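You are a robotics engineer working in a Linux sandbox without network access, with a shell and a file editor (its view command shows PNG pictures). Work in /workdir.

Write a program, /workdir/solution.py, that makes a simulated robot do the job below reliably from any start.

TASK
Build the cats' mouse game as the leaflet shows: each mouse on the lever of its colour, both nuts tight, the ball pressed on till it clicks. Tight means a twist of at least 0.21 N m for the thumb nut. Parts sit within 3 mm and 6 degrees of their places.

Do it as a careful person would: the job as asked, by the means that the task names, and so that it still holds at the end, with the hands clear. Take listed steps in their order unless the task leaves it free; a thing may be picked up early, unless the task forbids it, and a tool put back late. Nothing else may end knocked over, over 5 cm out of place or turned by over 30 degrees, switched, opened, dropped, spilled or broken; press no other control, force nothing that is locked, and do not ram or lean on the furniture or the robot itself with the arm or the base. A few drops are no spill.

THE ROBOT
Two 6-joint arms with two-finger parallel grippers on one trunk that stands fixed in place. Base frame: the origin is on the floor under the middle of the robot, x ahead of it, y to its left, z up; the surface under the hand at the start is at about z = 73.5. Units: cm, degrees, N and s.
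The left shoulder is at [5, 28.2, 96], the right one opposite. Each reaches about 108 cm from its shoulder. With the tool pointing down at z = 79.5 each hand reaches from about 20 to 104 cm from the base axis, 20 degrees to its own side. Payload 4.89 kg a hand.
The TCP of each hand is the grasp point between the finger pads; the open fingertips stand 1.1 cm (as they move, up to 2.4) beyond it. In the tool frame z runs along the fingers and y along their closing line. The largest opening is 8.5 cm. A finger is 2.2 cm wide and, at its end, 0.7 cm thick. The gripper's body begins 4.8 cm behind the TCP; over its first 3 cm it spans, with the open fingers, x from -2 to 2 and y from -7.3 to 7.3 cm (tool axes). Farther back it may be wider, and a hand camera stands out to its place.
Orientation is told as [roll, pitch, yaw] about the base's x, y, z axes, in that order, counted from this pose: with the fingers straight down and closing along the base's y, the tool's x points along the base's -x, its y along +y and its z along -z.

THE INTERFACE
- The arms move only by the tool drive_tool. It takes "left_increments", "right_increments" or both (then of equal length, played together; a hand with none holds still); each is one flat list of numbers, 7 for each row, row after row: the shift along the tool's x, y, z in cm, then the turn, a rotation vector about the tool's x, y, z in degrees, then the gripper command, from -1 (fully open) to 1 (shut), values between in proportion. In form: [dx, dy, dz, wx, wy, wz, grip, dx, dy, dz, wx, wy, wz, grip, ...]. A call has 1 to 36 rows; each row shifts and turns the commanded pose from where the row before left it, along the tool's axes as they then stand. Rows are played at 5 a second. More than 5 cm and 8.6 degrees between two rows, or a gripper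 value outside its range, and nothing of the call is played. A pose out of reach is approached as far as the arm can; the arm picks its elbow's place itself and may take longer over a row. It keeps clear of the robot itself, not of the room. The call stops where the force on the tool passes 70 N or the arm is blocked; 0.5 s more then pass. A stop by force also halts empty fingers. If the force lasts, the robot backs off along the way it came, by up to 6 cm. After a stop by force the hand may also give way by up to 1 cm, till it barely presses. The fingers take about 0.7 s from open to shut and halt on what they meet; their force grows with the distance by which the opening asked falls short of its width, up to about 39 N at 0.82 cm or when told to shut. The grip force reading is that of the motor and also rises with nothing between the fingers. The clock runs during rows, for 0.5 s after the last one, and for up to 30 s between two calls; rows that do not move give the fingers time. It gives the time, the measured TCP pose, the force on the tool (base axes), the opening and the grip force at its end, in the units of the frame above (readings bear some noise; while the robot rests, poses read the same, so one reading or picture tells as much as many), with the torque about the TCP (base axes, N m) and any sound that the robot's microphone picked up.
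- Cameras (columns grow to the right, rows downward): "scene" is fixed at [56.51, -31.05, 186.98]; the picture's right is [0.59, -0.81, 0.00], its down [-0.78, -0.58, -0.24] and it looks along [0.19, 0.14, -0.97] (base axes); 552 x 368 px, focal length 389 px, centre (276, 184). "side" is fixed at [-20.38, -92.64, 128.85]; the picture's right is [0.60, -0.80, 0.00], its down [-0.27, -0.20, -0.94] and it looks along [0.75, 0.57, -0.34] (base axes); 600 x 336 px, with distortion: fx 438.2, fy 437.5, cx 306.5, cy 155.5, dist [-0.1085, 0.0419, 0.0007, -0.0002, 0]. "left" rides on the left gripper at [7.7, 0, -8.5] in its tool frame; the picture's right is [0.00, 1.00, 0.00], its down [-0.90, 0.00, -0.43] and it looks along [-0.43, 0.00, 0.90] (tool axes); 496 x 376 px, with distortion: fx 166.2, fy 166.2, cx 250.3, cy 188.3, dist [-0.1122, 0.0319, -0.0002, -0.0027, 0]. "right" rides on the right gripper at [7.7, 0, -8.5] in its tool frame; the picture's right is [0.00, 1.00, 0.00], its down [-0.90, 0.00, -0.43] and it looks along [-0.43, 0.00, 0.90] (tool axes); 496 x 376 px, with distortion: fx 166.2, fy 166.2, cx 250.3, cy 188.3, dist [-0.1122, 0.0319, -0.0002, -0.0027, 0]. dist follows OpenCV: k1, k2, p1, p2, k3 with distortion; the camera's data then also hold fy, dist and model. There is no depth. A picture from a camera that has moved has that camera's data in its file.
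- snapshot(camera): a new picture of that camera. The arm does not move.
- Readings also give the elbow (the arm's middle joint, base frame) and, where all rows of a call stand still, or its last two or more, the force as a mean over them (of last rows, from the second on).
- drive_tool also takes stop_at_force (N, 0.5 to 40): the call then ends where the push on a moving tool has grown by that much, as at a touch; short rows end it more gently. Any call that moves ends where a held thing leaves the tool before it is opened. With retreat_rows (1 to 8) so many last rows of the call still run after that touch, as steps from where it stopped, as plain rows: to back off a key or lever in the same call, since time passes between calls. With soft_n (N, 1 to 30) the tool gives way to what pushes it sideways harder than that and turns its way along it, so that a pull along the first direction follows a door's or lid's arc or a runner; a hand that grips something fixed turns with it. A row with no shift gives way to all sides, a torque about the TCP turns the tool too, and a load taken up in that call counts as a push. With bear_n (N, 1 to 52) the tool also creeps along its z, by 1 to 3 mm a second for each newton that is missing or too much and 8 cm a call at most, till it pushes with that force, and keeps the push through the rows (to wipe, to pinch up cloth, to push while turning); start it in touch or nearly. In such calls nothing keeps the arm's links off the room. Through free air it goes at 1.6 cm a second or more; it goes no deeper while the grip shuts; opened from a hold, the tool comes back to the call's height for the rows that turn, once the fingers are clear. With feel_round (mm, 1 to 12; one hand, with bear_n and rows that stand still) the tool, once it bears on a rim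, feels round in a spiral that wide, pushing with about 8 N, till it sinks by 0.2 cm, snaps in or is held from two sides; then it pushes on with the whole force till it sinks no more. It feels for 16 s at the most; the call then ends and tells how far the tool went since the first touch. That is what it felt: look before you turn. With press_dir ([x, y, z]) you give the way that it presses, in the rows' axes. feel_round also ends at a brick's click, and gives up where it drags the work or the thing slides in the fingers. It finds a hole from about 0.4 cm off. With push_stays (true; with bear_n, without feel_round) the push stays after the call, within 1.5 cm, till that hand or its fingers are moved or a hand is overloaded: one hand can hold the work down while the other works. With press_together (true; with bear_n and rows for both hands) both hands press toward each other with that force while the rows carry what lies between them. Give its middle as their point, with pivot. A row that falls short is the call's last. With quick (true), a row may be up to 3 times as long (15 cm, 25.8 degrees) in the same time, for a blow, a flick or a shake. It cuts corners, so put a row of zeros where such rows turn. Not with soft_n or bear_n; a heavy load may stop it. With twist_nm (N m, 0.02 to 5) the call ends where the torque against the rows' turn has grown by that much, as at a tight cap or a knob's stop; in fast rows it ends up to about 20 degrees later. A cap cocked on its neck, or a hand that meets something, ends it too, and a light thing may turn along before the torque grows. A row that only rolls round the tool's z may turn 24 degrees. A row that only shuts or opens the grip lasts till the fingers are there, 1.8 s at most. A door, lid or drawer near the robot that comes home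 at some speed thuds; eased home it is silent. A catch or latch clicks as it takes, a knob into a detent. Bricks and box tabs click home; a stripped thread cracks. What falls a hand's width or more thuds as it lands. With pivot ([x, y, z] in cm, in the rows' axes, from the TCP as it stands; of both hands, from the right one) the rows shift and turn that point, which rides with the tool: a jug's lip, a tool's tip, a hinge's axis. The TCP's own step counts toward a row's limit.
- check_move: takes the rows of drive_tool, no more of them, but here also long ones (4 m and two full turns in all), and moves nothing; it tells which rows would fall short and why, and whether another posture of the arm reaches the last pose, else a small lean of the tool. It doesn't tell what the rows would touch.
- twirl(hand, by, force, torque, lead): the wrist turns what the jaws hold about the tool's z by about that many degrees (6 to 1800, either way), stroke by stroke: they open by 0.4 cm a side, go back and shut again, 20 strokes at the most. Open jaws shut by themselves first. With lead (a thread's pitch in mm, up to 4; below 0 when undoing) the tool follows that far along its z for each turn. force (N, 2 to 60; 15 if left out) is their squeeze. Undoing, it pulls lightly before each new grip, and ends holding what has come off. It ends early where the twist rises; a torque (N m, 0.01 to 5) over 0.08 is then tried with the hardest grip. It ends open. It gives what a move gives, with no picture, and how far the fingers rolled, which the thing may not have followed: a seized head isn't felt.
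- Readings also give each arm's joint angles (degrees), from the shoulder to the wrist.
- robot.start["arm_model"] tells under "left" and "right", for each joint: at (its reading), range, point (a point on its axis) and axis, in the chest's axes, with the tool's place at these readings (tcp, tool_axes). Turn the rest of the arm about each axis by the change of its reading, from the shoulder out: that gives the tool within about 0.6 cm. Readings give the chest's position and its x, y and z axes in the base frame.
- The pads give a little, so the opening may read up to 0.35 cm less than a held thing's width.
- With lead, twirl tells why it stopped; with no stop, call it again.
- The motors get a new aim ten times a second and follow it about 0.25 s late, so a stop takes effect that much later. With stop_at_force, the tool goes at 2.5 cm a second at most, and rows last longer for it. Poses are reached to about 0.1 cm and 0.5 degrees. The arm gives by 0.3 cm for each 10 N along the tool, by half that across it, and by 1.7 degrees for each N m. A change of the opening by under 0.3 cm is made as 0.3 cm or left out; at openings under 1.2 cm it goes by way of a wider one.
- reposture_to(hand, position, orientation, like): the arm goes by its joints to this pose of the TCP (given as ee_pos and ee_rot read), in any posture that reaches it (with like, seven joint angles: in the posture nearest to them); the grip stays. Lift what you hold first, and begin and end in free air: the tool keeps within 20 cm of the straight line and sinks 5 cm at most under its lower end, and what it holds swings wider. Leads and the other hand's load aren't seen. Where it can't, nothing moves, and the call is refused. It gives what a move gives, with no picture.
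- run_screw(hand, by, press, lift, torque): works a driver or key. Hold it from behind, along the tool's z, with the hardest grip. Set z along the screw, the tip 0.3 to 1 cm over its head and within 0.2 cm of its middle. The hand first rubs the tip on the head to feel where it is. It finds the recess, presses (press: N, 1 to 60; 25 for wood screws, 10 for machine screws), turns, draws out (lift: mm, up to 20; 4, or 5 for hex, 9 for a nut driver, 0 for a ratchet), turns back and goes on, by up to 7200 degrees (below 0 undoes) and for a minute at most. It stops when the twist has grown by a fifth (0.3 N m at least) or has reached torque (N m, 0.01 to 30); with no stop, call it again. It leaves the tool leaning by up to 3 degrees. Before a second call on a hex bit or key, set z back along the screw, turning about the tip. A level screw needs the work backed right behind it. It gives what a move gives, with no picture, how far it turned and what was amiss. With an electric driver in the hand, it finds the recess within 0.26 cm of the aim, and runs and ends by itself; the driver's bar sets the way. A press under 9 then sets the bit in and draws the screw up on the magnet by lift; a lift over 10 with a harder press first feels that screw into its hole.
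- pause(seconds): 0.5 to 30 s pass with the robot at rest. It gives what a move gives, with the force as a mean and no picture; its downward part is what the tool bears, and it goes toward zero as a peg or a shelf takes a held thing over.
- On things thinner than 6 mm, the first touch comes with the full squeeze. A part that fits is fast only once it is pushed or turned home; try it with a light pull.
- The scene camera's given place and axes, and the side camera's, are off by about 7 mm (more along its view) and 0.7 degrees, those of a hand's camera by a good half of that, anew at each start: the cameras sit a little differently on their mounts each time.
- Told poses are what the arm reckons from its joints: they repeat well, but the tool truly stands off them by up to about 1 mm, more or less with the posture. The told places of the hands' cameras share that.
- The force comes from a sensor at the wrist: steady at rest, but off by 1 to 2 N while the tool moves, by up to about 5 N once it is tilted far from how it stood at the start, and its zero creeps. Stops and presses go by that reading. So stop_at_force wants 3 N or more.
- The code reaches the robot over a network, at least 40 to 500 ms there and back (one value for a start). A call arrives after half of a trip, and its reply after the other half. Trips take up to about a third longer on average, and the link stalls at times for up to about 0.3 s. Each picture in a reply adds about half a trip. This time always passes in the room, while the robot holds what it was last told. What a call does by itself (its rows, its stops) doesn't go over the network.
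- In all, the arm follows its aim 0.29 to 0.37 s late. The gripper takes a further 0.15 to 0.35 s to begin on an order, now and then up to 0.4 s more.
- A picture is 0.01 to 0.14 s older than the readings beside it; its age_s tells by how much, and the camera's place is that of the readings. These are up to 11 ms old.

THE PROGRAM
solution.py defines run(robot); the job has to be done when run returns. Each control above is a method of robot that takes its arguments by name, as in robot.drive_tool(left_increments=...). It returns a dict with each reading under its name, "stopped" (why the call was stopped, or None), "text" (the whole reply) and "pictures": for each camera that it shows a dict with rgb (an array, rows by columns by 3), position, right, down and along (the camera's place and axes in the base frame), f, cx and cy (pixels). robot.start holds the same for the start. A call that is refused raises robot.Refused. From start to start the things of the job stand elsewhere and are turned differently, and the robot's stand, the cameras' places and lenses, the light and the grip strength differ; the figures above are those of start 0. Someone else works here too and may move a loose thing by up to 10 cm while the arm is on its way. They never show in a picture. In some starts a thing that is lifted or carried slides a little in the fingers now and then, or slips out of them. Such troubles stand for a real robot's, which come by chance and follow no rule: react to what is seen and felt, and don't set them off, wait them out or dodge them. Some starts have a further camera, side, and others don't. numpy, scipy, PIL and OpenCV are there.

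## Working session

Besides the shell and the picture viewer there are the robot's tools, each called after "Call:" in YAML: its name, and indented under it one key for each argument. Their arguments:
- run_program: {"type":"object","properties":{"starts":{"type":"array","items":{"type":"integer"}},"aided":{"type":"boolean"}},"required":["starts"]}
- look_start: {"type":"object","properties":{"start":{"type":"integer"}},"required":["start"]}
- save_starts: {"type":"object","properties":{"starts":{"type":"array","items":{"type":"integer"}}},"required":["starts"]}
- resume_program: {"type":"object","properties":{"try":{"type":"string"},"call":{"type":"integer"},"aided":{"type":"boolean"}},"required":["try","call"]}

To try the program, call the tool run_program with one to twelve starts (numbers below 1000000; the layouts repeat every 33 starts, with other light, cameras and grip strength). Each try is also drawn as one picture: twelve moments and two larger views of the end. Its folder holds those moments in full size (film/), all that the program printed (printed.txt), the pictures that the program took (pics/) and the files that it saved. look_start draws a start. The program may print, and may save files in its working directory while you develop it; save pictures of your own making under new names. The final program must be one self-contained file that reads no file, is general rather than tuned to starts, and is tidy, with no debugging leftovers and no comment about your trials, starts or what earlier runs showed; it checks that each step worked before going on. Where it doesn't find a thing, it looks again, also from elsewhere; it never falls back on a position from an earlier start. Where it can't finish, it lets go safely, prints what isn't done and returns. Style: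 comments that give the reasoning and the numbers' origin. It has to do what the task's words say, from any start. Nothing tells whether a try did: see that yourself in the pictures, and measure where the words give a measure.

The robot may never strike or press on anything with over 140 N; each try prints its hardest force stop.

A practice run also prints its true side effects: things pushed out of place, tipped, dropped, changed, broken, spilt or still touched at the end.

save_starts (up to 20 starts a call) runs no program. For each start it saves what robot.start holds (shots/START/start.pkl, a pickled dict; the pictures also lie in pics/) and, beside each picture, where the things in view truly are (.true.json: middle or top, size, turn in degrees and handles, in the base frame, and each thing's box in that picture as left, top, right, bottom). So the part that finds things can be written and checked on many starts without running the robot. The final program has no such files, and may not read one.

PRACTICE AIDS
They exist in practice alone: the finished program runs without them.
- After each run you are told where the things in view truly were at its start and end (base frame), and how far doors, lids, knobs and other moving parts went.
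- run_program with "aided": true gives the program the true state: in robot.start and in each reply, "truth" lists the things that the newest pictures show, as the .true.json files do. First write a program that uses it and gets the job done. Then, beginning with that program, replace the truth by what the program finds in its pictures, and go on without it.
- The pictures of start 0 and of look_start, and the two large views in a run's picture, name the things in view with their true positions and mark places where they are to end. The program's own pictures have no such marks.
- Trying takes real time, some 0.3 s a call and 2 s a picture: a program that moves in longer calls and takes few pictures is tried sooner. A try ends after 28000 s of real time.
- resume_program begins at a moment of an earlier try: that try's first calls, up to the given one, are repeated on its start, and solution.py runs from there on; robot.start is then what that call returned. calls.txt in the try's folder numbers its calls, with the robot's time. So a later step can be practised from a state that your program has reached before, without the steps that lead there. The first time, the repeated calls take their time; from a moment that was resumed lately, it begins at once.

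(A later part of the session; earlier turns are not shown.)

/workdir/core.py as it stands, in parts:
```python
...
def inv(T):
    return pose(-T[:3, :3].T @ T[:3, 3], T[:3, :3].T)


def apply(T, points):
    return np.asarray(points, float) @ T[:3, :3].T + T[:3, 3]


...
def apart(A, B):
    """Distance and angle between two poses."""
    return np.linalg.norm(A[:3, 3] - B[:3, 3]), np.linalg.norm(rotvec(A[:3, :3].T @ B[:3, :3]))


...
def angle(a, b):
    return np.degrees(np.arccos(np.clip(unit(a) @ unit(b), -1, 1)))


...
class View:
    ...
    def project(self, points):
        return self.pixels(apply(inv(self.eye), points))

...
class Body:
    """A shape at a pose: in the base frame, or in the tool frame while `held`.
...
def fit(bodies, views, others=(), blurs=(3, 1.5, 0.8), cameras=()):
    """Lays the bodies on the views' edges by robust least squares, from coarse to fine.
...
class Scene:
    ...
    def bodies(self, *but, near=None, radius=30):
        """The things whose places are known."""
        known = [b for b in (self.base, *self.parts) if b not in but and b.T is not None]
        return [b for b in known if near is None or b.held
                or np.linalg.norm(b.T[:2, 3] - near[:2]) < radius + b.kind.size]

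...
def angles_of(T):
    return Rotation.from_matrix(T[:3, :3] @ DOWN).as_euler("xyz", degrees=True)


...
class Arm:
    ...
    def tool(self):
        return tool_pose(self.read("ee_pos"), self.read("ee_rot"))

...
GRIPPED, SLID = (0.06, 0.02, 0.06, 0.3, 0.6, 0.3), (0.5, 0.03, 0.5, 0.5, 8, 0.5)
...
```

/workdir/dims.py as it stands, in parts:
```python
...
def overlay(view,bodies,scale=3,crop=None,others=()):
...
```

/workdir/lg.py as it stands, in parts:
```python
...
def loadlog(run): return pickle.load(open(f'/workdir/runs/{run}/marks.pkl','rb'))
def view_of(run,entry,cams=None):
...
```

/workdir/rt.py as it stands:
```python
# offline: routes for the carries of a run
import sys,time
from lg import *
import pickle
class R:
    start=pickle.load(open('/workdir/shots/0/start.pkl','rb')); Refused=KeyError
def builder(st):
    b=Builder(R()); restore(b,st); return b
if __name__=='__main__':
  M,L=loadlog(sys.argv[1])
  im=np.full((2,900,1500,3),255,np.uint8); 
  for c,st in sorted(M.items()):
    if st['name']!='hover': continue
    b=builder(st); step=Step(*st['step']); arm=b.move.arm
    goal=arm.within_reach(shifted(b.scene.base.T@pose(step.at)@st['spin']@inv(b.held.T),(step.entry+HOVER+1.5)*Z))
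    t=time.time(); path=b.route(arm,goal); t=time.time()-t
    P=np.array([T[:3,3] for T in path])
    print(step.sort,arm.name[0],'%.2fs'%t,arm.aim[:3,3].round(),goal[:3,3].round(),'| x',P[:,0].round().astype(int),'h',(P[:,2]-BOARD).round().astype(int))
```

View /workdir/runs/033_start35/film.png

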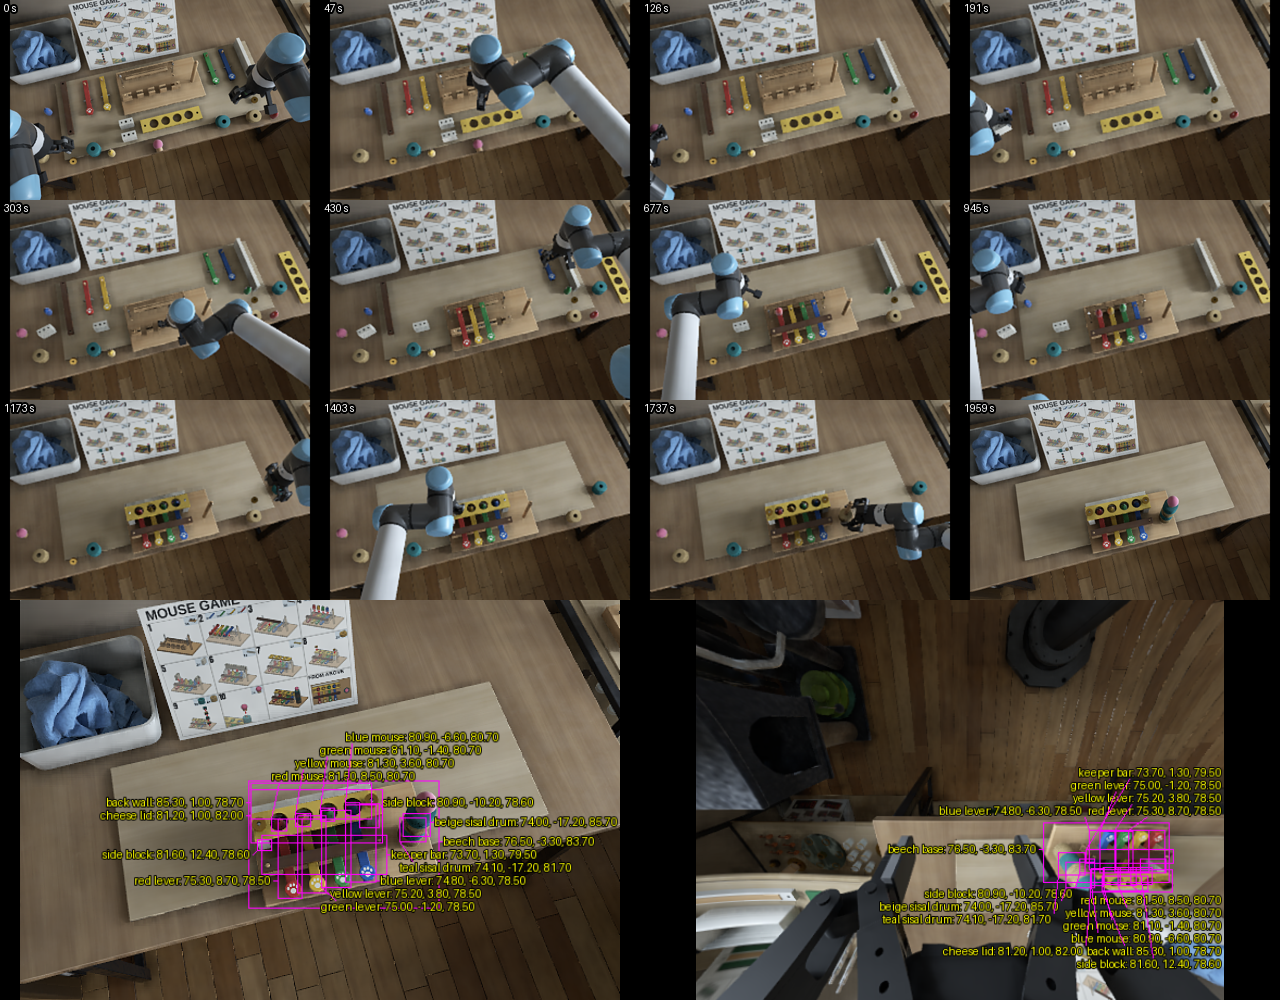

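```bash
cd /workdir; python3 lg.py 033_start37 380 392 100; python3 lg.py 033_start37 132 137 100;  python3 lg.py 033_start37 341 346 100; python3 - <<'E'
from lg import *
M,L=loadlog('033_start37'); D={l[0]:l for l in L}
for n in (134,343,385):
    k=D[n][2]; h='left' if 'left_increments' in k else 'right'
    print(n,np.reshape(k[h+'_increments'],(-1,7))[:12],D[n][3].get('text','')[-600:])
print(D[378][3]['state']['board'][:3,3])
E
```

```text
380 drive r 2 [0. 0. 0. 0. 0. 0.] {} t958.2 [ 60.7  -11.79  80.54] [  0.3  55.  115. ] w 7.2 F [-0.7 -0.3 -1.9]  
381 snap right
382 drive r 1 [-0.3  -0.11  0.24  0.25  0.02 -0.24] {} t960.0 [ 60.82 -11.78  80.15] [  0.3  55.1 115.5] w 7.2 F [-0.2 -0.1 -1.7]  
383 drive r 9 [-3.69 -0.01  2.57  0.   -0.    0.  ] {'stop_at_force': 4} t962.8 [ 60.85 -11.74  75.65] [  0.3  55.1 115.5] w 7.2 F [-0.2 -0.1 -1.5]  
384 drive r 2 [0. 0. 0. 0. 0. 0.] {} t965.1 [ 60.83 -11.74  75.66] [  0.2  55.  115.5] w 5.47 F [-0.2 -0.5 -1.6]  
385 drive r 25 [ 10.09 -21.45   5.   -17.75 -90.36 102.04] {} t968.1 [ 62.29 -13.46  83.59] [  0.5  48.8 107.7] w 3.08 F [-0.2 -0.1 -2.1] stopped in row 7 (right hand): the held thing left the tool; the commanded pose is now the measured  
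386 drive r 2 [0. 0. 0. 0. 0. 0.] {} t970.4 [ 62.32 -13.48  83.59] [  0.5  48.9 107.7] w 7.2 F [-0.3  0.  -2. ]  
387 drive r 18 [ 31.13  -4.85  -8.33 -42.67 -49.13  94.95] {} t975.2 [ 47.98 -46.01 106.03] [ 0.3 -0.2  0.3] w 7.2 F [0.4 0.7 0. ]  
388 drive l 21 [-41.42 -17.82  17.     0.1   -0.05  60.2 ] {} t981.0 [77.15  8.77 88.95] [ -0.1   0.6 -59.8] w 8.51 F [ 0.5  0.9 -0.7]  
389 snap left
390 drive l 16 [  -0.59   -7.94   -0.06    0.53   -0.7  -119.8 ] {} t986.1 [77.3  -0.76 88.93] [-0.3  0.1 59.9] w 8.51 F [ 0.5  1.  -1.3]  
391 snap left
392 drive l 24 [  0.52  52.68 -17.     0.     0.    60.  ] {} t993.1 [ 48.01  46.17 105.55] [-0.6 -0.1 -0.1] w 8.51 F [ 0.7 -0.2  0.1]  
132 drive l 10 [ 0.04  0.16  4.51  0.18 -0.15  0.14] {'stop_at_force': 4} t341.1 [93.23 26.34 76.94] [0.2 0.2 0.1] w 3.64 F [-0.5 -0.3  0.4]  
133 drive l 2 [0. 0. 0. 0. 0. 0.] {} t342.9 [93.24 26.34 76.94] [ 0.2  0.2 -0.4] w 2.0 F [-0.4  0.2  0.7]  
134 drive l 17 [ 12.58 -17.27  -6.97   0.04   0.29   0.08] {} t345.8 [91.54 24.13 87.1 ] [ 0.2  0.1 -0.4] w 0.0 F [ 0.4 -0.3  0. ] stopped in row 8 (left hand): the held thing left the tool; the commanded pose is now the measured o 
135 drive l 2 [0. 0. 0. 0. 0. 0.] {} t347.8 [91.55 24.14 87.1 ] [ 0.2  0.2 -0.4] w 3.6 F [ 0.2  0.3 -0.9]  
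136 drive l 10 [ 17.03 -20.2   -1.97   0.2   -0.1   -0.4 ] {} t351.9 [74.44  3.95 88.98] [ 0.3 -0.1  0.1] w 8.51 F [-0.5  0.2 -0.5]  
137 snap left
341 drive l 9 [-0.  -0.   4.5 -0.  -0.   0. ] {'stop_at_force': 4} t851.9 [89.8  51.77 77.9 ] [ 0.1 -0.4  0.3] w 7.2 F [-0.1 -0.2  0. ]  
342 drive l 2 [0. 0. 0. 0. 0. 0.] {} t854.4 [89.8  51.79 77.93] [ 0.2 -0.3  0.3] w 5.6 F [ 0.7  0.3 -0.3]  
343 drive l 18 [-16.91 -26.01 -12.17   0.45  -0.06  90.68] {} t856.8 [89.76 51.82 85.39] [ 0.1 -0.2  0.3] w 0.07 F [ 0.7  0.5 -0.1] stopped in row 4 (left hand): the held thing left the tool; the commanded pose is now the measured o 
344 drive l 2 [0. 0. 0. 0. 0. 0.] {} t859.1 [89.77 51.8  85.4 ] [ 0.1 -0.2  0.3] w 7.2 F [0.3 0.5 0.2]  
345 drive l 16 [ -8.58 -41.92  -3.58   0.21   0.15  60.3 ] {} t864.0 [77.2   8.77 88.84] [  0.3   0.1 -59.9] w 8.51 F [ 0.4  0.3 -0.5]  
346 snap left
134 [[-0.    0.   -2.54  0.    0.    0.    1.  ]
 [-0.    0.   -2.54  0.    0.    0.    1.  ]
 [-0.    0.   -2.54  0.    0.    0.    1.  ]
 [-0.    0.   -2.54  0.    0.    0.    1.  ]
 [ 0.    0.    0.    0.    0.    0.    1.  ]
 [ 0.    0.    0.   -0.   -0.   -0.    1.  ]
 [ 1.58 -2.16 -0.    0.01  0.04  0.01  1.  ]
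 [ 1.58 -2.16 -0.    0.01  0.04  0.01  1.  ]
 [ 1.58 -2.16  0.    0.01  0.04  0.01  1.  ]
 [ 1.58 -2.16  0.    0.01  0.04  0.01  1.  ]
 [ 1.57 -2.16  0.    0.01  0.04  0.01  1.  ]
 [ 1.57 -2.16  0.    0.01  0.04  0.01  1.  ]] ft_elbow: [43.39, 39.31, 116.0]
right_ee_pos: [47.94, -46.03, 106.03]
right_ee_rot: [-0.2, 0.2, -0.2]
right_ft_force: [-0.4, 0.2, -0.7]
right_moment: [-0.05, -0.06, -0.02]
right_width: 5.63
right_gripper_force: 0.1
right_joint angles: [-23.9, -11.5, 0.0, 112.4, 100.8, 90.3, -23.7]
right_elbow: [-1.5, -37.91, 137.59]
left joints allow a turn about the tool's z of: [170.0, -170.0]
chest position: [-0.01, -0.02, 95.98]
chest axes: [[1.0, 0.0, 0.0001], [0.0, 1.0, 0.0001], [-0.0001, -0.0001, 1.0]]
stopped in row 8 (left hand): the held thing left the tool; the commanded pose is now the measured one
343 [[ 0.   -0.   -2.49 -0.    0.    0.    1.  ]
 [ 0.   -0.   -2.49  0.    0.    0.    1.  ]
 [ 0.   -0.   -2.49  0.    0.    0.    1.  ]
 [ 0.    0.    0.    0.    0.    0.    1.  ]
 [ 0.    0.    0.    0.    0.   -0.    1.  ]
 [ 0.41 -2.62  0.    0.02 -0.02  6.98  1.  ]
 [ 0.09 -2.65  0.    0.02 -0.02  6.98  1.  ]
 [-0.24 -2.64  0.    0.02 -0.02  6.98  1.  ]
 [-0.56 -2.59  0.    0.03 -0.01  6.98  1.  ]
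 [-0.87 -2.51  0.    0.03 -0.01  6.98  1.  ]
 [-1.16 -2.38  0.01  0.03 -0.01  6.98  1.  ]
 [-1.45 -2.22  0.01  0.03 -0.    6.98  1.  ]] 1, -15.5]
left_elbow: [40.19, 50.91, 119.69]
right_ee_pos: [48.15, -46.08, 106.18]
right_ee_rot: [-0.1, 0.3, 0.5]
right_ft_force: [0.1, 0.6, -0.3]
right_moment: [-0.08, -0.01, -0.03]
right_width: 4.28
right_gripper_force: 0.0
right_joint angles: [-23.8, -11.1, 0.0, 111.9, 100.5, 90.2, -24.4]
right_elbow: [-1.2, -37.99, 137.71]
left joints allow a turn about the tool's z of: [160.0, -190.0]
chest position: [0.0, 0.0, 95.98]
chest axes: [[1.0, 0.0, 0.0], [0.0, 1.0, -0.0002], [0.0, 0.0002, 1.0]]
stopped in row 4 (left hand): the held thing left the tool; the commanded pose is now the measured one
385 [[ 2.06  0.01 -1.43 -0.    0.    0.    1.  ]
 [ 2.06  0.01 -1.43  0.    0.    0.    1.  ]
 [ 2.06  0.01 -1.43  0.    0.    0.    1.  ]
 [ 0.    0.    0.    0.    0.    0.    1.  ]
 [ 0.    0.    0.    0.    0.    0.    1.  ]
 [ 1.22 -0.47  1.16 -5.07 -5.03  3.86  1.  ]
 [ 1.27 -0.65  1.   -4.72 -5.03  4.29  1.  ]
 [ 1.28 -0.82  0.85 -4.32 -5.03  4.69  1.  ]
 [ 1.26 -0.99  0.68 -3.89 -5.03  5.05  1.  ]
 [ 1.2  -1.14  0.52 -3.43 -5.03  5.38  1.  ]
 [ 1.11 -1.27  0.37 -2.95 -5.03  5.66  1.  ]
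 [ 0.99 -1.39  0.24 -2.44 -5.03  5.9   1.  ]] elbow: [-1.7, 37.9, 137.6]
right_ee_pos: [62.29, -13.46, 83.59]
right_ee_rot: [0.5, 48.8, 107.7]
right_ft_force: [-0.2, -0.1, -2.1]
right_moment: [-0.15, -0.14, -0.06]
right_width: 3.08
right_gripper_force: 2.2
right_joint angles: [30.8, 41.4, 0.0, 89.7, 115.9, 137.0, -70.1]
right_elbow: [29.8, -27.0, 127.92]
right joints allow a turn about the tool's z of: [240.0, -100.0]
chest position: [-0.01, -0.01, 95.98]
chest axes: [[1.0, 0.0001, 0.0], [-0.0001, 1.0, 0.0], [0.0, 0.0, 1.0]]
heard: thud
stopped in row 7 (right hand): the held thing left the tool; the commanded pose is now the measured one
[83.8   1.89 74.36]
```

View /workdir/runs/033_start37/film.png

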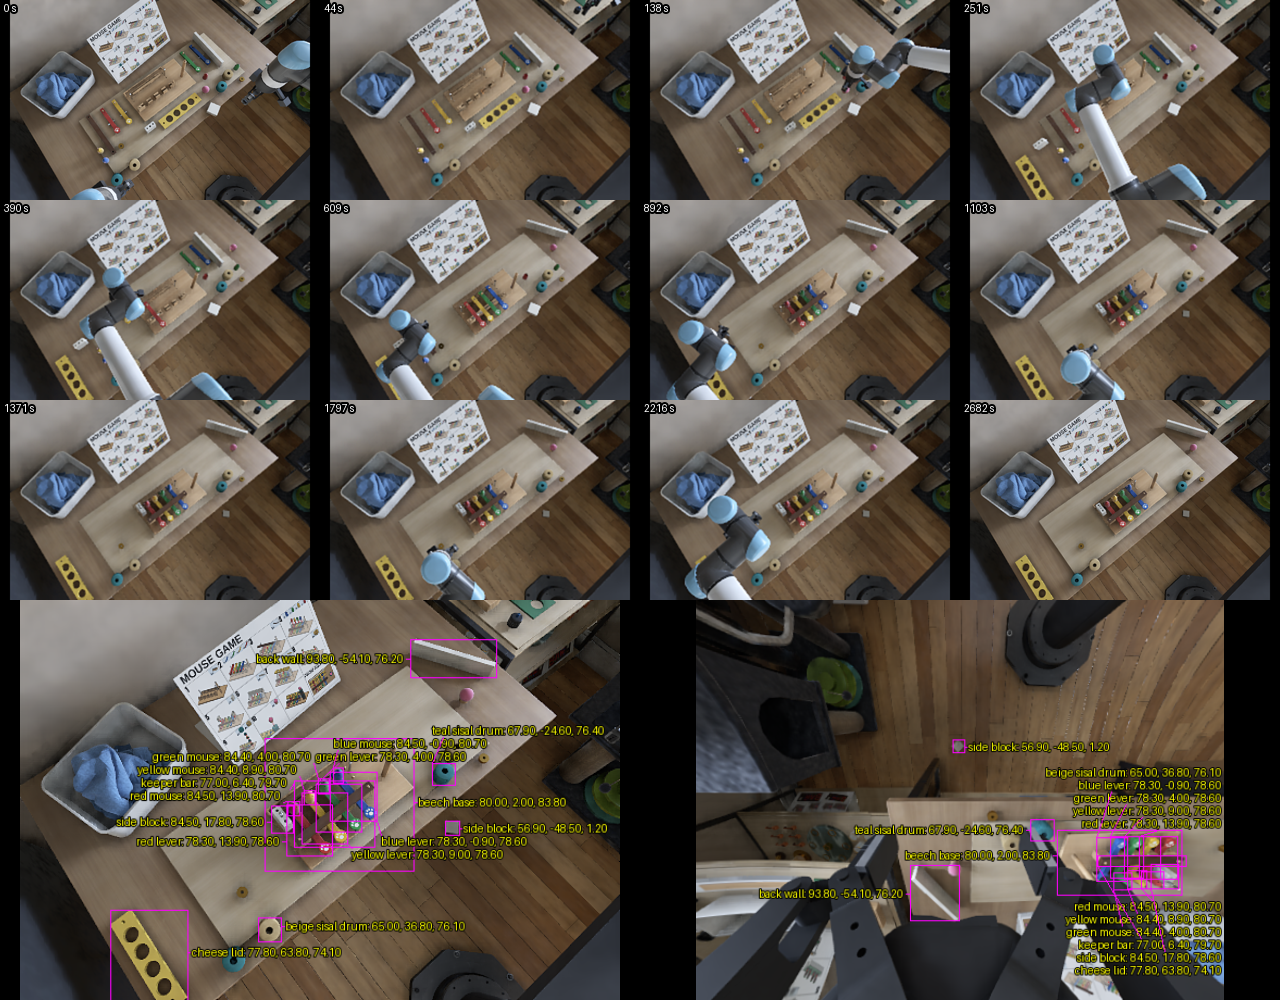

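```bash
cd /workdir; grep -B14 -A12 "does not go in" runs/033_start35/log.txt | cut -c1-230; echo; grep -h -B3 "not where it was" runs/033_start35/log.txt runs/033_start43/log.txt | cut -c1-200; echo; for s in 35 36 37 39 43 44; do echo == $s; grep -c "feel " runs/033_start$s/log.txt; grep -E "SLID|slip on|!!!!|thread" runs/033_start$s/log.txt | cut -c1-150;  done
```

```text
[376]    width 2.69 2.7 off [0.02 0.03 0.  ] [0.23 0.1  0.19] F [ 0.8 -0.2  1. ] None
[378]    line up [-0.1   0.05 -1.38] [-0.14 -0.55 -0.27] held [-0.03  0.09 -0.01] [ 0.76  0.25 -0.06] base -0.03 [ 0.63 -0.31 -0.13] sup [0.7  0.53 0.72]
[380]    SLID [ 0.23  0.03 -0.55] [ 0.43 -4.46  0.01] 0.55 0.66
[380]    line up [ 0.21 -0.48 -0.57] [4.51 1.69 0.45] held [ 0.   -0.01 -0.03] [-0.23 -0.17  0.  ] base -0.03 [ 0.64 -0.31 -0.16] sup [0.71 0.55 0.69]
[382]    line up [ 0.03 -0.05  0.02] [ 0.24  0.22 -0.07] held [ 0.01 -0.   -0.05] [-0.21 -0.54 -0.  ] base -0.03 [ 0.63 -0.3  -0.18] sup [0.71 0.57 0.68]
[384]    lower 4 [ 0.05 -0.06  2.08] F [0.6 0.1 1.1] M [0.   0.09 0.  ] True
[385]    lower 10 [ 0.04 -0.05  2.08] F [-0.2  0.4  2.1] M [0.01 0.03 0.  ] True
[386]    feel [-0.15  0.3   0.7 ] F [0. 0. 2.] ['the left tool went since the first touch: [-0.19, 0.38, -1.35]', 'stopped in row 2 (left hand): it sank and bears again, or is held from two sides; the comm']
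[387]    lower 4 [-0.15  0.29  0.7 ] F [0.4 0.4 2.2] M [-0.1   0.05  0.  ] True
[388]    lower 10 [-0.14  0.28  0.7 ] F [-0.1  0.3  2.3] M [-0.07 -0.01 -0.01] True
[389]    feel [-0.57  0.48  0.65] F [ 3.5 -2.6  6.6] ['the left tool went since the first touch: [-0.43, 0.22, -0.05]']
[390]    lower 4 [-0.58  0.53  0.65] F [ 2.8 -0.5  1.6] M [-0.08 -0.1   0.01] True
[391]    lower 10 [-0.59  0.57  0.66] F [ 3.  -1.5  2.3] M [ 0.02 -0.09  0.  ] True
[392]    feel [-1.29  0.81  0.65] F [ 1. -2.  2.] ['the left tool went since the first touch: [-0.7, 0.23, -0.01]', 'stopped in row 2 (left hand): it sank and bears again, or is held from two sides; the comm']
[392] SETBACK the blue mouse does not go in
[394]    set down [0.02 0.02 0.62] True
[401] base [76.87 -2.87 74.33] [-0.04 -0.92 -0.87] [0.58 0.33 0.38 0.35 0.75 0.43]
[401] ===== step ('mouse', 'blue') t=926
[412] holds blue mouse [95.18 37.44 76.62] [17.73 40.58  2.03] merit 0.90 lean 0 flat True
[412] plan blue mouse [95.18 37.44 76.62] merit 0.90 lean 0 flat True 1.0
[415] take blue mouse left angles [-0.08  0.15 15.  ] shift [-0.03  0.01 -0.01] 0.2deg merit 0.96
[418]    width 2.69 2.7 off [ 0.11 -0.11  0.01] [ 0.28  0.15 -0.2 ] F [0.3 0.4 1.3] None
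[420]    line up [-0.05 -0.39 -1.72] [0.03 0.09 0.11] held [0.02 0.06 0.06] [ 0.69  0.31 -0.  ] base -0.13 [ 0.17 -0.36 -0.67] sup [0.62 0.44 0.74]
[422]    SLID [0.03 0.06 0.3 ] [ 1.14  6.11 -0.1 ] 0.66 0.76
[422]    line up [0.12 0.31 0.34] [-5.57  2.72 -0.03] held [-0.04  0.01  0.03] [ 0.06  0.13 -0.01] base -0.12 [-0.03 -0.28 -0.62] sup [0.61 0.55 0.71]
[424]    line up [ 0.03 -0.03 -0.01] [-0.22 -0.34  0.06] held [-0.06  0.02  0.04] [ 0.08  0.01 -0.01] base -0.11 [-0.08 -0.29 -0.61] sup [0.59 0.61 0.69]
[426]    lower 4 [0.02 0.08 1.06] F [-0.4 -0.4  1.1] M [ 0.06 -0.06  0.01] True

[234] holds red mouse [ 68.09 -45.92  75.69] [ -9.77 -42.63   1.7 ] merit 0.84 lean 0 flat True
[234] plan red mouse [ 68.09 -45.92  75.69] merit 0.84 lean 0 flat True 2.0
[237] take red mouse right angles [ -0.03  -4.91 107.  ] shift [ 0.09  0.   -0.03] 12.0deg merit 0.18
[237] SETBACK the red mouse is not where it was
--
[273] holds yellow mouse [69.81 23.36 75.73] [-8.09 26.41  1.52] merit 0.52 lean 0 flat True
[273] plan yellow mouse [69.81 23.36 75.73] merit 0.52 lean 0 flat True 1.5
[279] take yellow mouse right angles [ -0.07  -5.07 -52.99] shift [-0.23  0.05  0.02] 101.0deg merit 0.96
[279] SETBACK the yellow mouse is not where it was
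--
[342] holds cheese lid [ 77.76 -74.15  74.08] [ -4.14 -55.95  -0.28] merit 0.91 lean 0 flat True
[342] plan cheese lid [ 77.76 -74.15  74.08] merit 0.91 lean 0 flat True 0.3
[345] take cheese lid right angles [-0.17  0.06 -0.03] shift [-0.01 -0.   -0.  ] 0.1deg merit 0.24
[345] SETBACK the cheese lid is not where it was

== 35
4
[257]    SLID [-0.06  0.08 -0.17] [0.92 0.36 0.1 ] 0.58 0.86
[310]    SLID [-0.05  0.08  0.09] [ 1.13  1.32 -0.04] 0.59 0.76
[330]    SLID [-0.1   0.08  0.11] [ 1.07  2.45 -0.09] 0.61 0.76
[380]    SLID [ 0.23  0.03 -0.55] [ 0.43 -4.46  0.01] 0.55 0.66
[422]    SLID [0.03 0.06 0.3 ] [ 1.14  6.11 -0.1 ] 0.66 0.76
[546]    SLID [ 0.05  0.13 -0.1 ] [ 0.2   0.06 -0.01] 0.66 0.77
[550]    thread [0. 0. 0.] 0.71 [-0.09  0.01  0.58]
[601]    thread [0. 0. 0.] 1.18 [-0.16  0.02  0.75]
[668]    SLID [-0.3   0.07  0.3 ] [-0.21  3.39  0.27] 0.64 0.85
[690]    SLID [-0.1   0.08  0.06] [-0.46  2.05  0.36] 0.64 0.76
[712]    SLID [-0.14  0.12  0.06] [ 0.38  0.95 -0.08] 0.62 0.72
[737]    slip on 0.0 0.0 [ 0.01 -0.06  0.29] [-0.1  0.8  0.8]
== 36
0
[244]    SLID [ 0.14  0.01 -0.11] [ 0.36  1.59 -0.04] 0.76 0.86
[408]    thread [0. 0. 0.] 0.67 [0.01 0.2  0.62]
[444]    thread [0. 0. 0.] 0.78 [-0.06 -0.02  0.68]
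[592]    slip on 0.0 0.0 [-0.07 -0.    0.25] [-0.1  0.4  0.6]
== 37
0
[262]    SLID [-0.02  0.05 -0.05] [ 0.69 -1.48 -0.26] 0.62 0.76
[324]    SLID [ 0.12  0.02 -0.26] [ 0.19 -2.39  0.  ] 0.8 0.88
== 39
2
[216]    SLID [ 0.06  0.03 -0.27] [ 0.57 -2.63 -0.11] 0.55 0.73
[406]    thread [0. 0. 0.] 1.28 [-0.09 -0.02  0.77]
[441]    thread [0. 0. 0.] 0.7 [0.01 0.03 0.66]
[468]    SLID [-0.14  0.04  0.21] [-0.12  2.3   0.15] 0.82 0.91
[496]    SLID [-0.17  0.04  0.19] [-0.08  0.88  0.11] 0.82 0.9
[519]    SLID [-0.05  0.03 -0.21] [-0.09 -2.12  0.06] 0.73 0.86
[521]    SLID [-0.06  0.02  0.28] [ 0.06  2.89 -0.03] 0.81 0.92
[599]    slip on 0.0 0.0 [-0.03  0.09  0.21] [ 1.6  0.1 -0.2]
== 43
0
[212]    SLID [ 0.03  0.05 -0.08] [ 0.49 -1.84  0.03] 0.75 0.84
[414]    thread [0. 0. 0.] 0.84 [-0.01 -0.02  0.82]
[449]    thread [0. 0. 0.] 1.1 [-0.12 -0.11  0.71]
[501]    SLID [-0.17  0.02  0.2 ] [-0.12  2.12  0.14] 0.77 0.88
[590]    SLID [-0.01  0.03  0.04] [-0.3  -4.84 -0.01] 0.66 0.75
[590]    slip on 0.04878779029709056 4.851278152522014 [-0.01 -0.13  0.24] [-0.4 -0.5 -1.5]
== 44
1
[393]    thread [0. 0. 0.] 1.15 [0.09 0.05 0.62]
[443]    thread [0. 0. 0.] 0.78 [0.14 0.   0.71]
[581]    slip on 0.0 0.0 [ 0.02 -0.05  0.24] [-1.2 -0.1  0.1]
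```

```bash
cd /workdir; cat > tmp/h1.py <<'E'
# in-hand fits against truth
import sys; sys.path.insert(0,'/workdir')
from rt import *
NAMES={'lid':'lid','keeper':'keeper','wall':'wall','lever':'lever','drum':'drum','block':'block','mouse':'mouse'}
def truth_of(e,part,T):
    c=apply(T,part.kind.middle)
    tr=[t for t in (e['truth'] or []) if part.sort in t.get('name','') and 'centre' in t]
    tr=[t for t in tr if np.linalg.norm(np.array(t['centre'])-c)<1.5]
    return tr[0] if tr else None
def cases(run):
    M,L=loadlog(run)
    for l in L:
        if l[1]!='snapshot': continue
        st=l[3]['state']
        if not st or not any(p[1] for p in st['parts']): continue
        b=builder({**st,'arms':[(*v[:3],[v[3]]*9) for v in st['arms']]})
        if b.move.arm.name!=l[2]['camera']: continue
        yield l,b,view_of(run,l)
if __name__=='__main__':
  for run in sys.argv[1:]:
    for l,b,view in cases(run):
        part=b.held; T0=inv(b.move.grip); T0=part.T if apart(part.T,T0)[0]<0.15 and apart(part.T,T0)[1]<0.1 else T0
        if part.sort in('nut','ball'): continue
        others=b.scene.bodies(part,near=view.tool[:3,3],radius=10)
        taken,slid=(Body(part.shape,T0,s,True,part) for s in (GRIPPED,SLID))
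        fit([taken],[view],others,(2,1)); fit([slid],[view],others,(8,5,3,2,1))
        tr=truth_of(l[3],part,view.tool@T0)
        if slid.support>taken.support+0.06 or taken.support<0.6:
            def err(T):
                W=view.tool@T; return (view.tool[:3,:3].T@(apply(W,part.kind.middle)-tr['centre'])).round(2),round(float(angle((W@part.kind.same)[:,:3,2],Z).min()),1)
            print(run[-7:],l[0],part.name,f'{taken.support:.2f} {slid.support:.2f}',tr and ('prior',*err(T0),'slid',*err(slid.T),'true tilt',tr.get('tilt',0)))
E
python3 tmp/h1.py 033_start35 033_start36 033_start37 033_start39 033_start43 033_start44 028_start7 028_start14 2>&1 | cut -c1-170
```

```text
start35 257 red mouse 0.58 0.85 ('prior', array([ 0.07, -0.04,  0.12]), 1.0, 'slid', array([ 0.03,  0.08, -0.09]), 0.1, 'true tilt', 1)
start35 259 red mouse 0.74 0.84 ('prior', array([ 0.13, -0.1 ,  0.24]), 1.5, 'slid', array([ 0.2 ,  0.  , -0.13]), 1.3, 'true tilt', 1)
start35 310 yellow mouse 0.61 0.74 ('prior', array([ 0.02, -0.04,  0.03]), 1.5, 'slid', array([-0.03,  0.08,  0.07]), 0.6, 'true tilt', 1)
start35 312 yellow mouse 0.51 0.81 ('prior', array([ 0.01, -0.03,  0.03]), 2.4, 'slid', array([-0.03,  0.11,  0.03]), 1.3, 'true tilt', 2)
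start35 330 green mouse 0.62 0.75 ('prior', array([ 0.06, -0.11,  0.  ]), 1.0, 'slid', array([-0.12,  0.01,  0.13]), 2.1, 'true tilt', 1)
start35 332 green mouse 0.66 0.79 ('prior', array([ 0.04, -0.08, -0.05]), 2.6, 'slid', array([-0.15,  0.05,  0.14]), 0.8, 'true tilt', 2)
start35 380 blue mouse 0.55 0.67 ('prior', array([-0.12, -0.04,  0.09]), 1.2, 'slid', array([ 0.38,  0.01, -0.56]), 5.7, 'true tilt', 1)
start35 382 blue mouse 0.56 0.65 ('prior', array([-0.15, -0.06,  0.  ]), 5.3, 'slid', array([ 0.21,  0.01, -0.43]), 3.2, 'true tilt', 5)
start35 420 blue mouse 0.68 0.75 ('prior', array([-0.14, -0.08,  0.06]), 1.0, 'slid', array([-0.31,  0.01,  0.32]), 4.5, 'true tilt', 1)
start35 422 blue mouse 0.67 0.75 ('prior', array([-0.12, -0.02,  0.03]), 0.9, 'slid', array([-0.33,  0.09,  0.35]), 6.1, 'true tilt', 1)
start35 668 teal drum 0.65 0.85 ('prior', array([ 0.01,  0.03, -0.03]), 0.5, 'slid', array([-0.29,  0.1 ,  0.27]), 2.9, 'true tilt', 0)
start35 670 teal drum 0.52 0.84 ('prior', array([ 0.09,  0.05, -0.08]), 3.7, 'slid', array([-0.28,  0.13,  0.29]), 0.9, 'true tilt', 3)
start35 690 beige drum 0.64 0.75 ('prior', array([-0.06,  0.01,  0.05]), 0.6, 'slid', array([-0.15,  0.09,  0.1 ]), 1.6, 'true tilt', 1)
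start35 692 beige drum 0.59 0.75 ('prior', array([ 0.  , -0.04,  0.01]), 2.2, 'slid', array([-0.2 ,  0.03,  0.12]), 0.9, 'true tilt', 3)
start35 712 teal drum 0.62 0.71 None
start36 223 red mouse 0.74 0.81 ('prior', array([ 0.05, -0.01, -0.  ]), 0.2, 'slid', array([ 0.2 ,  0.03, -0.26]), 2.5, 'true tilt', 0)
start36 244 yellow mouse 0.77 0.86 ('prior', array([-0.05,  0.  , -0.07]), 0.8, 'slid', array([ 0.03,  0.03, -0.18]), 1.6, 'true tilt', 1)
start37 260 red mouse 0.63 0.70 ('prior', array([ 0.13,  0.07, -0.02]), 0.4, 'slid', array([ 0.19,  0.14, -0.1 ]), 3.1, 'true tilt', 1)
start37 262 red mouse 0.61 0.73 ('prior', array([ 0.09,  0.02, -0.  ]), 0.5, 'slid', array([ 0.16,  0.09, -0.12]), 2.4, 'true tilt', 1)
start37 324 blue mouse 0.80 0.88 ('prior', array([-0.02, -0.02,  0.  ]), 0.5, 'slid', array([ 0.2 ,  0.01, -0.26]), 2.5, 'true tilt', 0)
start39 216 red mouse 0.56 0.70 ('prior', array([ 0.11, -0.  ,  0.01]), 0.2, 'slid', array([ 0.31,  0.05, -0.33]), 3.4, 'true tilt', 1)
start39 218 red mouse 0.71 0.79 ('prior', array([0.08, 0.03, 0.03]), 2.9, 'slid', array([ 0.12,  0.09, -0.1 ]), 1.9, 'true tilt', 3)
start39 256 green mouse 0.78 0.85 ('prior', array([ 0.01, -0.07,  0.05]), 0.2, 'slid', array([ 0.16,  0.02, -0.21]), 1.1, 'true tilt', 1)
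start39 468 beige drum 0.82 0.91 None
start39 494 teal drum 0.84 0.90 ('prior', array([ 0.06, -0.07, -0.08]), 0.5, 'slid', array([-0.13, -0.03,  0.14]), 1.5, 'true tilt', 0)
start39 496 teal drum 0.82 0.91 ('prior', array([ 0.05, -0.04,  0.02]), 0.5, 'slid', array([-0.12,  0.  ,  0.23]), 1.6, 'true tilt', 0)
start39 519 beige drum 0.74 0.86 ('prior', array([ 0.03, -0.03,  0.01]), 0.7, 'slid', array([-0.01, -0.  , -0.18]), 1.0, 'true tilt', 0)
start39 521 beige drum 0.82 0.91 ('prior', array([ 0.09, -0.04, -0.04]), 1.4, 'slid', array([-0.04, -0.01,  0.09]), 4.5, 'true tilt', 1)
start39 523 beige drum 0.77 0.85 ('prior', array([ 0.06, -0.04,  0.03]), 0.5, 'slid', array([-0.05, -0.  , -0.16]), 3.3, 'true tilt', 1)
start43 212 yellow mouse 0.75 0.83 ('prior', array([ 0.03, -0.03, -0.01]), 0.6, 'slid', array([ 0.12,  0.04, -0.07]), 1.2, 'true tilt', 1)
start43 229 green mouse 0.77 0.84 ('prior', array([ 0.04, -0.04,  0.04]), 0.2, 'slid', array([-0.03,  0.01,  0.02]), 2.0, 'true tilt', 0)
start43 501 teal drum 0.77 0.88 ('prior', array([0.07, 0.01, 0.  ]), 0.2, 'slid', array([-0.1 ,  0.03,  0.2 ]), 2.1, 'true tilt', 1)
start43 526 beige drum 0.78 0.85 ('prior', array([ 0.03, -0.08, -0.06]), 0.2, 'slid', array([-0.15, -0.05,  0.17]), 2.5, 'true tilt', 0)
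start43 528 beige drum 0.79 0.85 ('prior', array([ 0.02, -0.07, -0.08]), 0.2, 'slid', array([-0.16, -0.04,  0.15]), 2.5, 'true tilt', 0)
_start7 255 yellow mouse 0.68 0.74 ('prior', array([-0.08,  0.02,  0.05]), 0.3, 'slid', array([ 0.04,  0.03, -0.3 ]), 0.3, 'true tilt', 0)
_start7 274 green mouse 0.44 0.85 ('prior', array([-0.06, -0.01,  0.41]), 0.5, 'slid', array([-0.19,  0.05, -0.01]), 2.6, 'true tilt', 0)
_start7 276 green mouse 0.53 0.87 ('prior', array([-0.06, -0.05,  0.47]), 2.7, 'slid', array([-0.19,  0.01, -0.  ]), 0.1, 'true tilt', 3)
_start7 502 beige drum 0.83 0.91 None
_start7 571 teal drum 0.56 0.61 None
_start7 573 teal drum 0.56 0.60 None
start14 487 beige drum 0.86 0.94 None
start14 573 teal drum 0.65 0.79 None
start14 575 teal drum 0.71 0.78 None
```

```bash
cd /workdir; grep -H -E "SLID" runs/02[2-9]*/log.txt runs/03[0-2]*/log.txt 2>/dev/null | cut -c1-140; python3 - <<'E'
from lg import *
M,L=loadlog('028_start7'); D={l[0]:l for l in L}
for n in (274,):
    e=D[n][3]; print(angles_of(e['tool']),e['tool'][:3,3],[t for t in e['truth'] if 'green mouse' in t['name']])
E
python3 lg.py 028_start7 268 280
```

```text
runs/025_start0/log.txt:[297]    SLID [0.03 0.03 0.18] [ 0.28  6.31 -0.03] 0.81 0.91
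runs/025_start14/log.txt:[230]    SLID [ 0.15  0.02 -0.31] [0.14 1.87 0.  ] 0.79 0.9
runs/025_start14/log.txt:[289]    SLID [ 0.16  0.01 -0.2 ] [0.05 3.11 0.  ] 0.74 0.84
runs/028_start14/log.txt:[573]    SLID [ 0.2   0.01 -0.5 ] [ 0.18 -3.98 -0.03] 0.64 0.84
runs/028_start7/log.txt:[274]    SLID [-0.04  0.03 -0.41] [ 0.46  2.71 -0.  ] 0.43 0.85
runs/032_start1/log.txt:[231]    SLID [ 0.09  0.01 -0.23] [0.14 0.53 0.  ] 0.81 0.9
268 drive r 2 [0. 0. 0. 0. 0. 0.] {} t578.8 [ 78.48 -52.1   82.19] [  0.1  -0.1 -75. ] w 4.33 F [ 0.1 -0.8  0. ]  
269 snap right
270 drive r 1 [-0.02  0.01  0.5  -0.15  0.1   0.  ] {} t580.1 [ 78.45 -52.09  81.65] [  0.1  -0.1 -75. ] w 4.33 F [-0.1 -0.1  0.2]  
271 drive r 9 [-0.01 -0.01  4.5   0.   -0.    0.  ] {'stop_at_force': 4} t582.7 [ 78.48 -52.11  77.12] [  0.   0. -75.] w 4.33 F [-0.6  0.1  0. ]  
272 drive r 2 [0. 0. 0. 0. 0. 0.] {} t584.3 [ 78.48 -52.1   77.14] [  0.1  -0.1 -75. ] w 2.69 F [-0.8  0.2  0.3]  
273 drive r 25 [34.35 13.39 -7.84  0.4  -0.02 14.88] {} t590.1 [ 86.78 -16.11  85.01] [ -0.3  -0.1 -90.1] w 2.65 F [-0.3  0.  -0.1]  
274 snap right
275 drive r 2 [ 0.02 -0.02  1.98 -1.02 -2.66 -0.11] {} t591.7 [ 86.71 -16.08  82.98] [  0.6  -2.7 -89.7] w 2.65 F [-0.1 -0.3 -0.3]  
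276 snap right
277 drive r 1 [-0.05  0.07  0.01  0.1   0.04  0.42] {} t593.2 [ 86.74 -16.18  82.99] [  0.5  -2.7 -90.2] w 2.65 F [-0.1  0.4 -0.5]  
278 drive r 7 [ 0.12 -0.03  2.49  0.    0.    0.  ] {'stop_at_force': 4} t595.5 [ 86.78 -16.17  80.93] [  0.5  -2.7 -90.2] w 2.65 F [-0.3  0.2 -0.1]  
279 drive r 2 [0. 0. 0. 0. 0. 0.] {} t597.0 [ 86.78 -16.17  80.93] [  0.5  -2.7 -90.1] w 4.28 F [ 0.4 -0.3  0. ]  
280 drive r 4 [-0.24  0.04 -4.99  0.    0.   -0.  ] {} t598.6 [ 86.79 -16.16  86.01] [  0.6  -2.7 -90.1] w 4.28 F [ 0.6  0.  -0.9]  Traceback (most recent call last):
  File "<stdin>", line 4, in <module>
KeyError: 'tool'
```

```bash
cd /workdir; cat > tmp/h2.py <<'E'
import sys; sys.path.insert(0,'/workdir'); sys.path.insert(0,'/workdir/tmp')
from h1 import *
from dims import overlay
want={'033_start35':(257,380,422,668),'033_start39':(216,521),'028_start7':(274,)}
ims=[]
for run,ns in want.items():
    for l,b,view in cases(run):
        if l[0] not in ns: continue
        part=b.held; T0=inv(b.move.grip)
        others=b.scene.bodies(part,near=view.tool[:3,3],radius=10)
        taken,slid=(Body(part.shape,T0,s,True,part) for s in (GRIPPED,SLID))
        fit([taken],[view],others,(2,1)); fit([slid],[view],others,(8,5,3,2,1))
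        c=view.project(apply(view.tool@T0,part.kind.middle)).astype(int); crop=(c[0]-55,c[1]-55,c[0]+55,c[1]+55)
        ims.append(np.vstack([overlay(view,[x],3,crop,others) for x in (Body(part.shape,T0,held=True),slid)]))
cv2.imwrite('tmp/a.png',np.hstack(ims))
E
python3 tmp/h2.py
```

```text
(no output)
```

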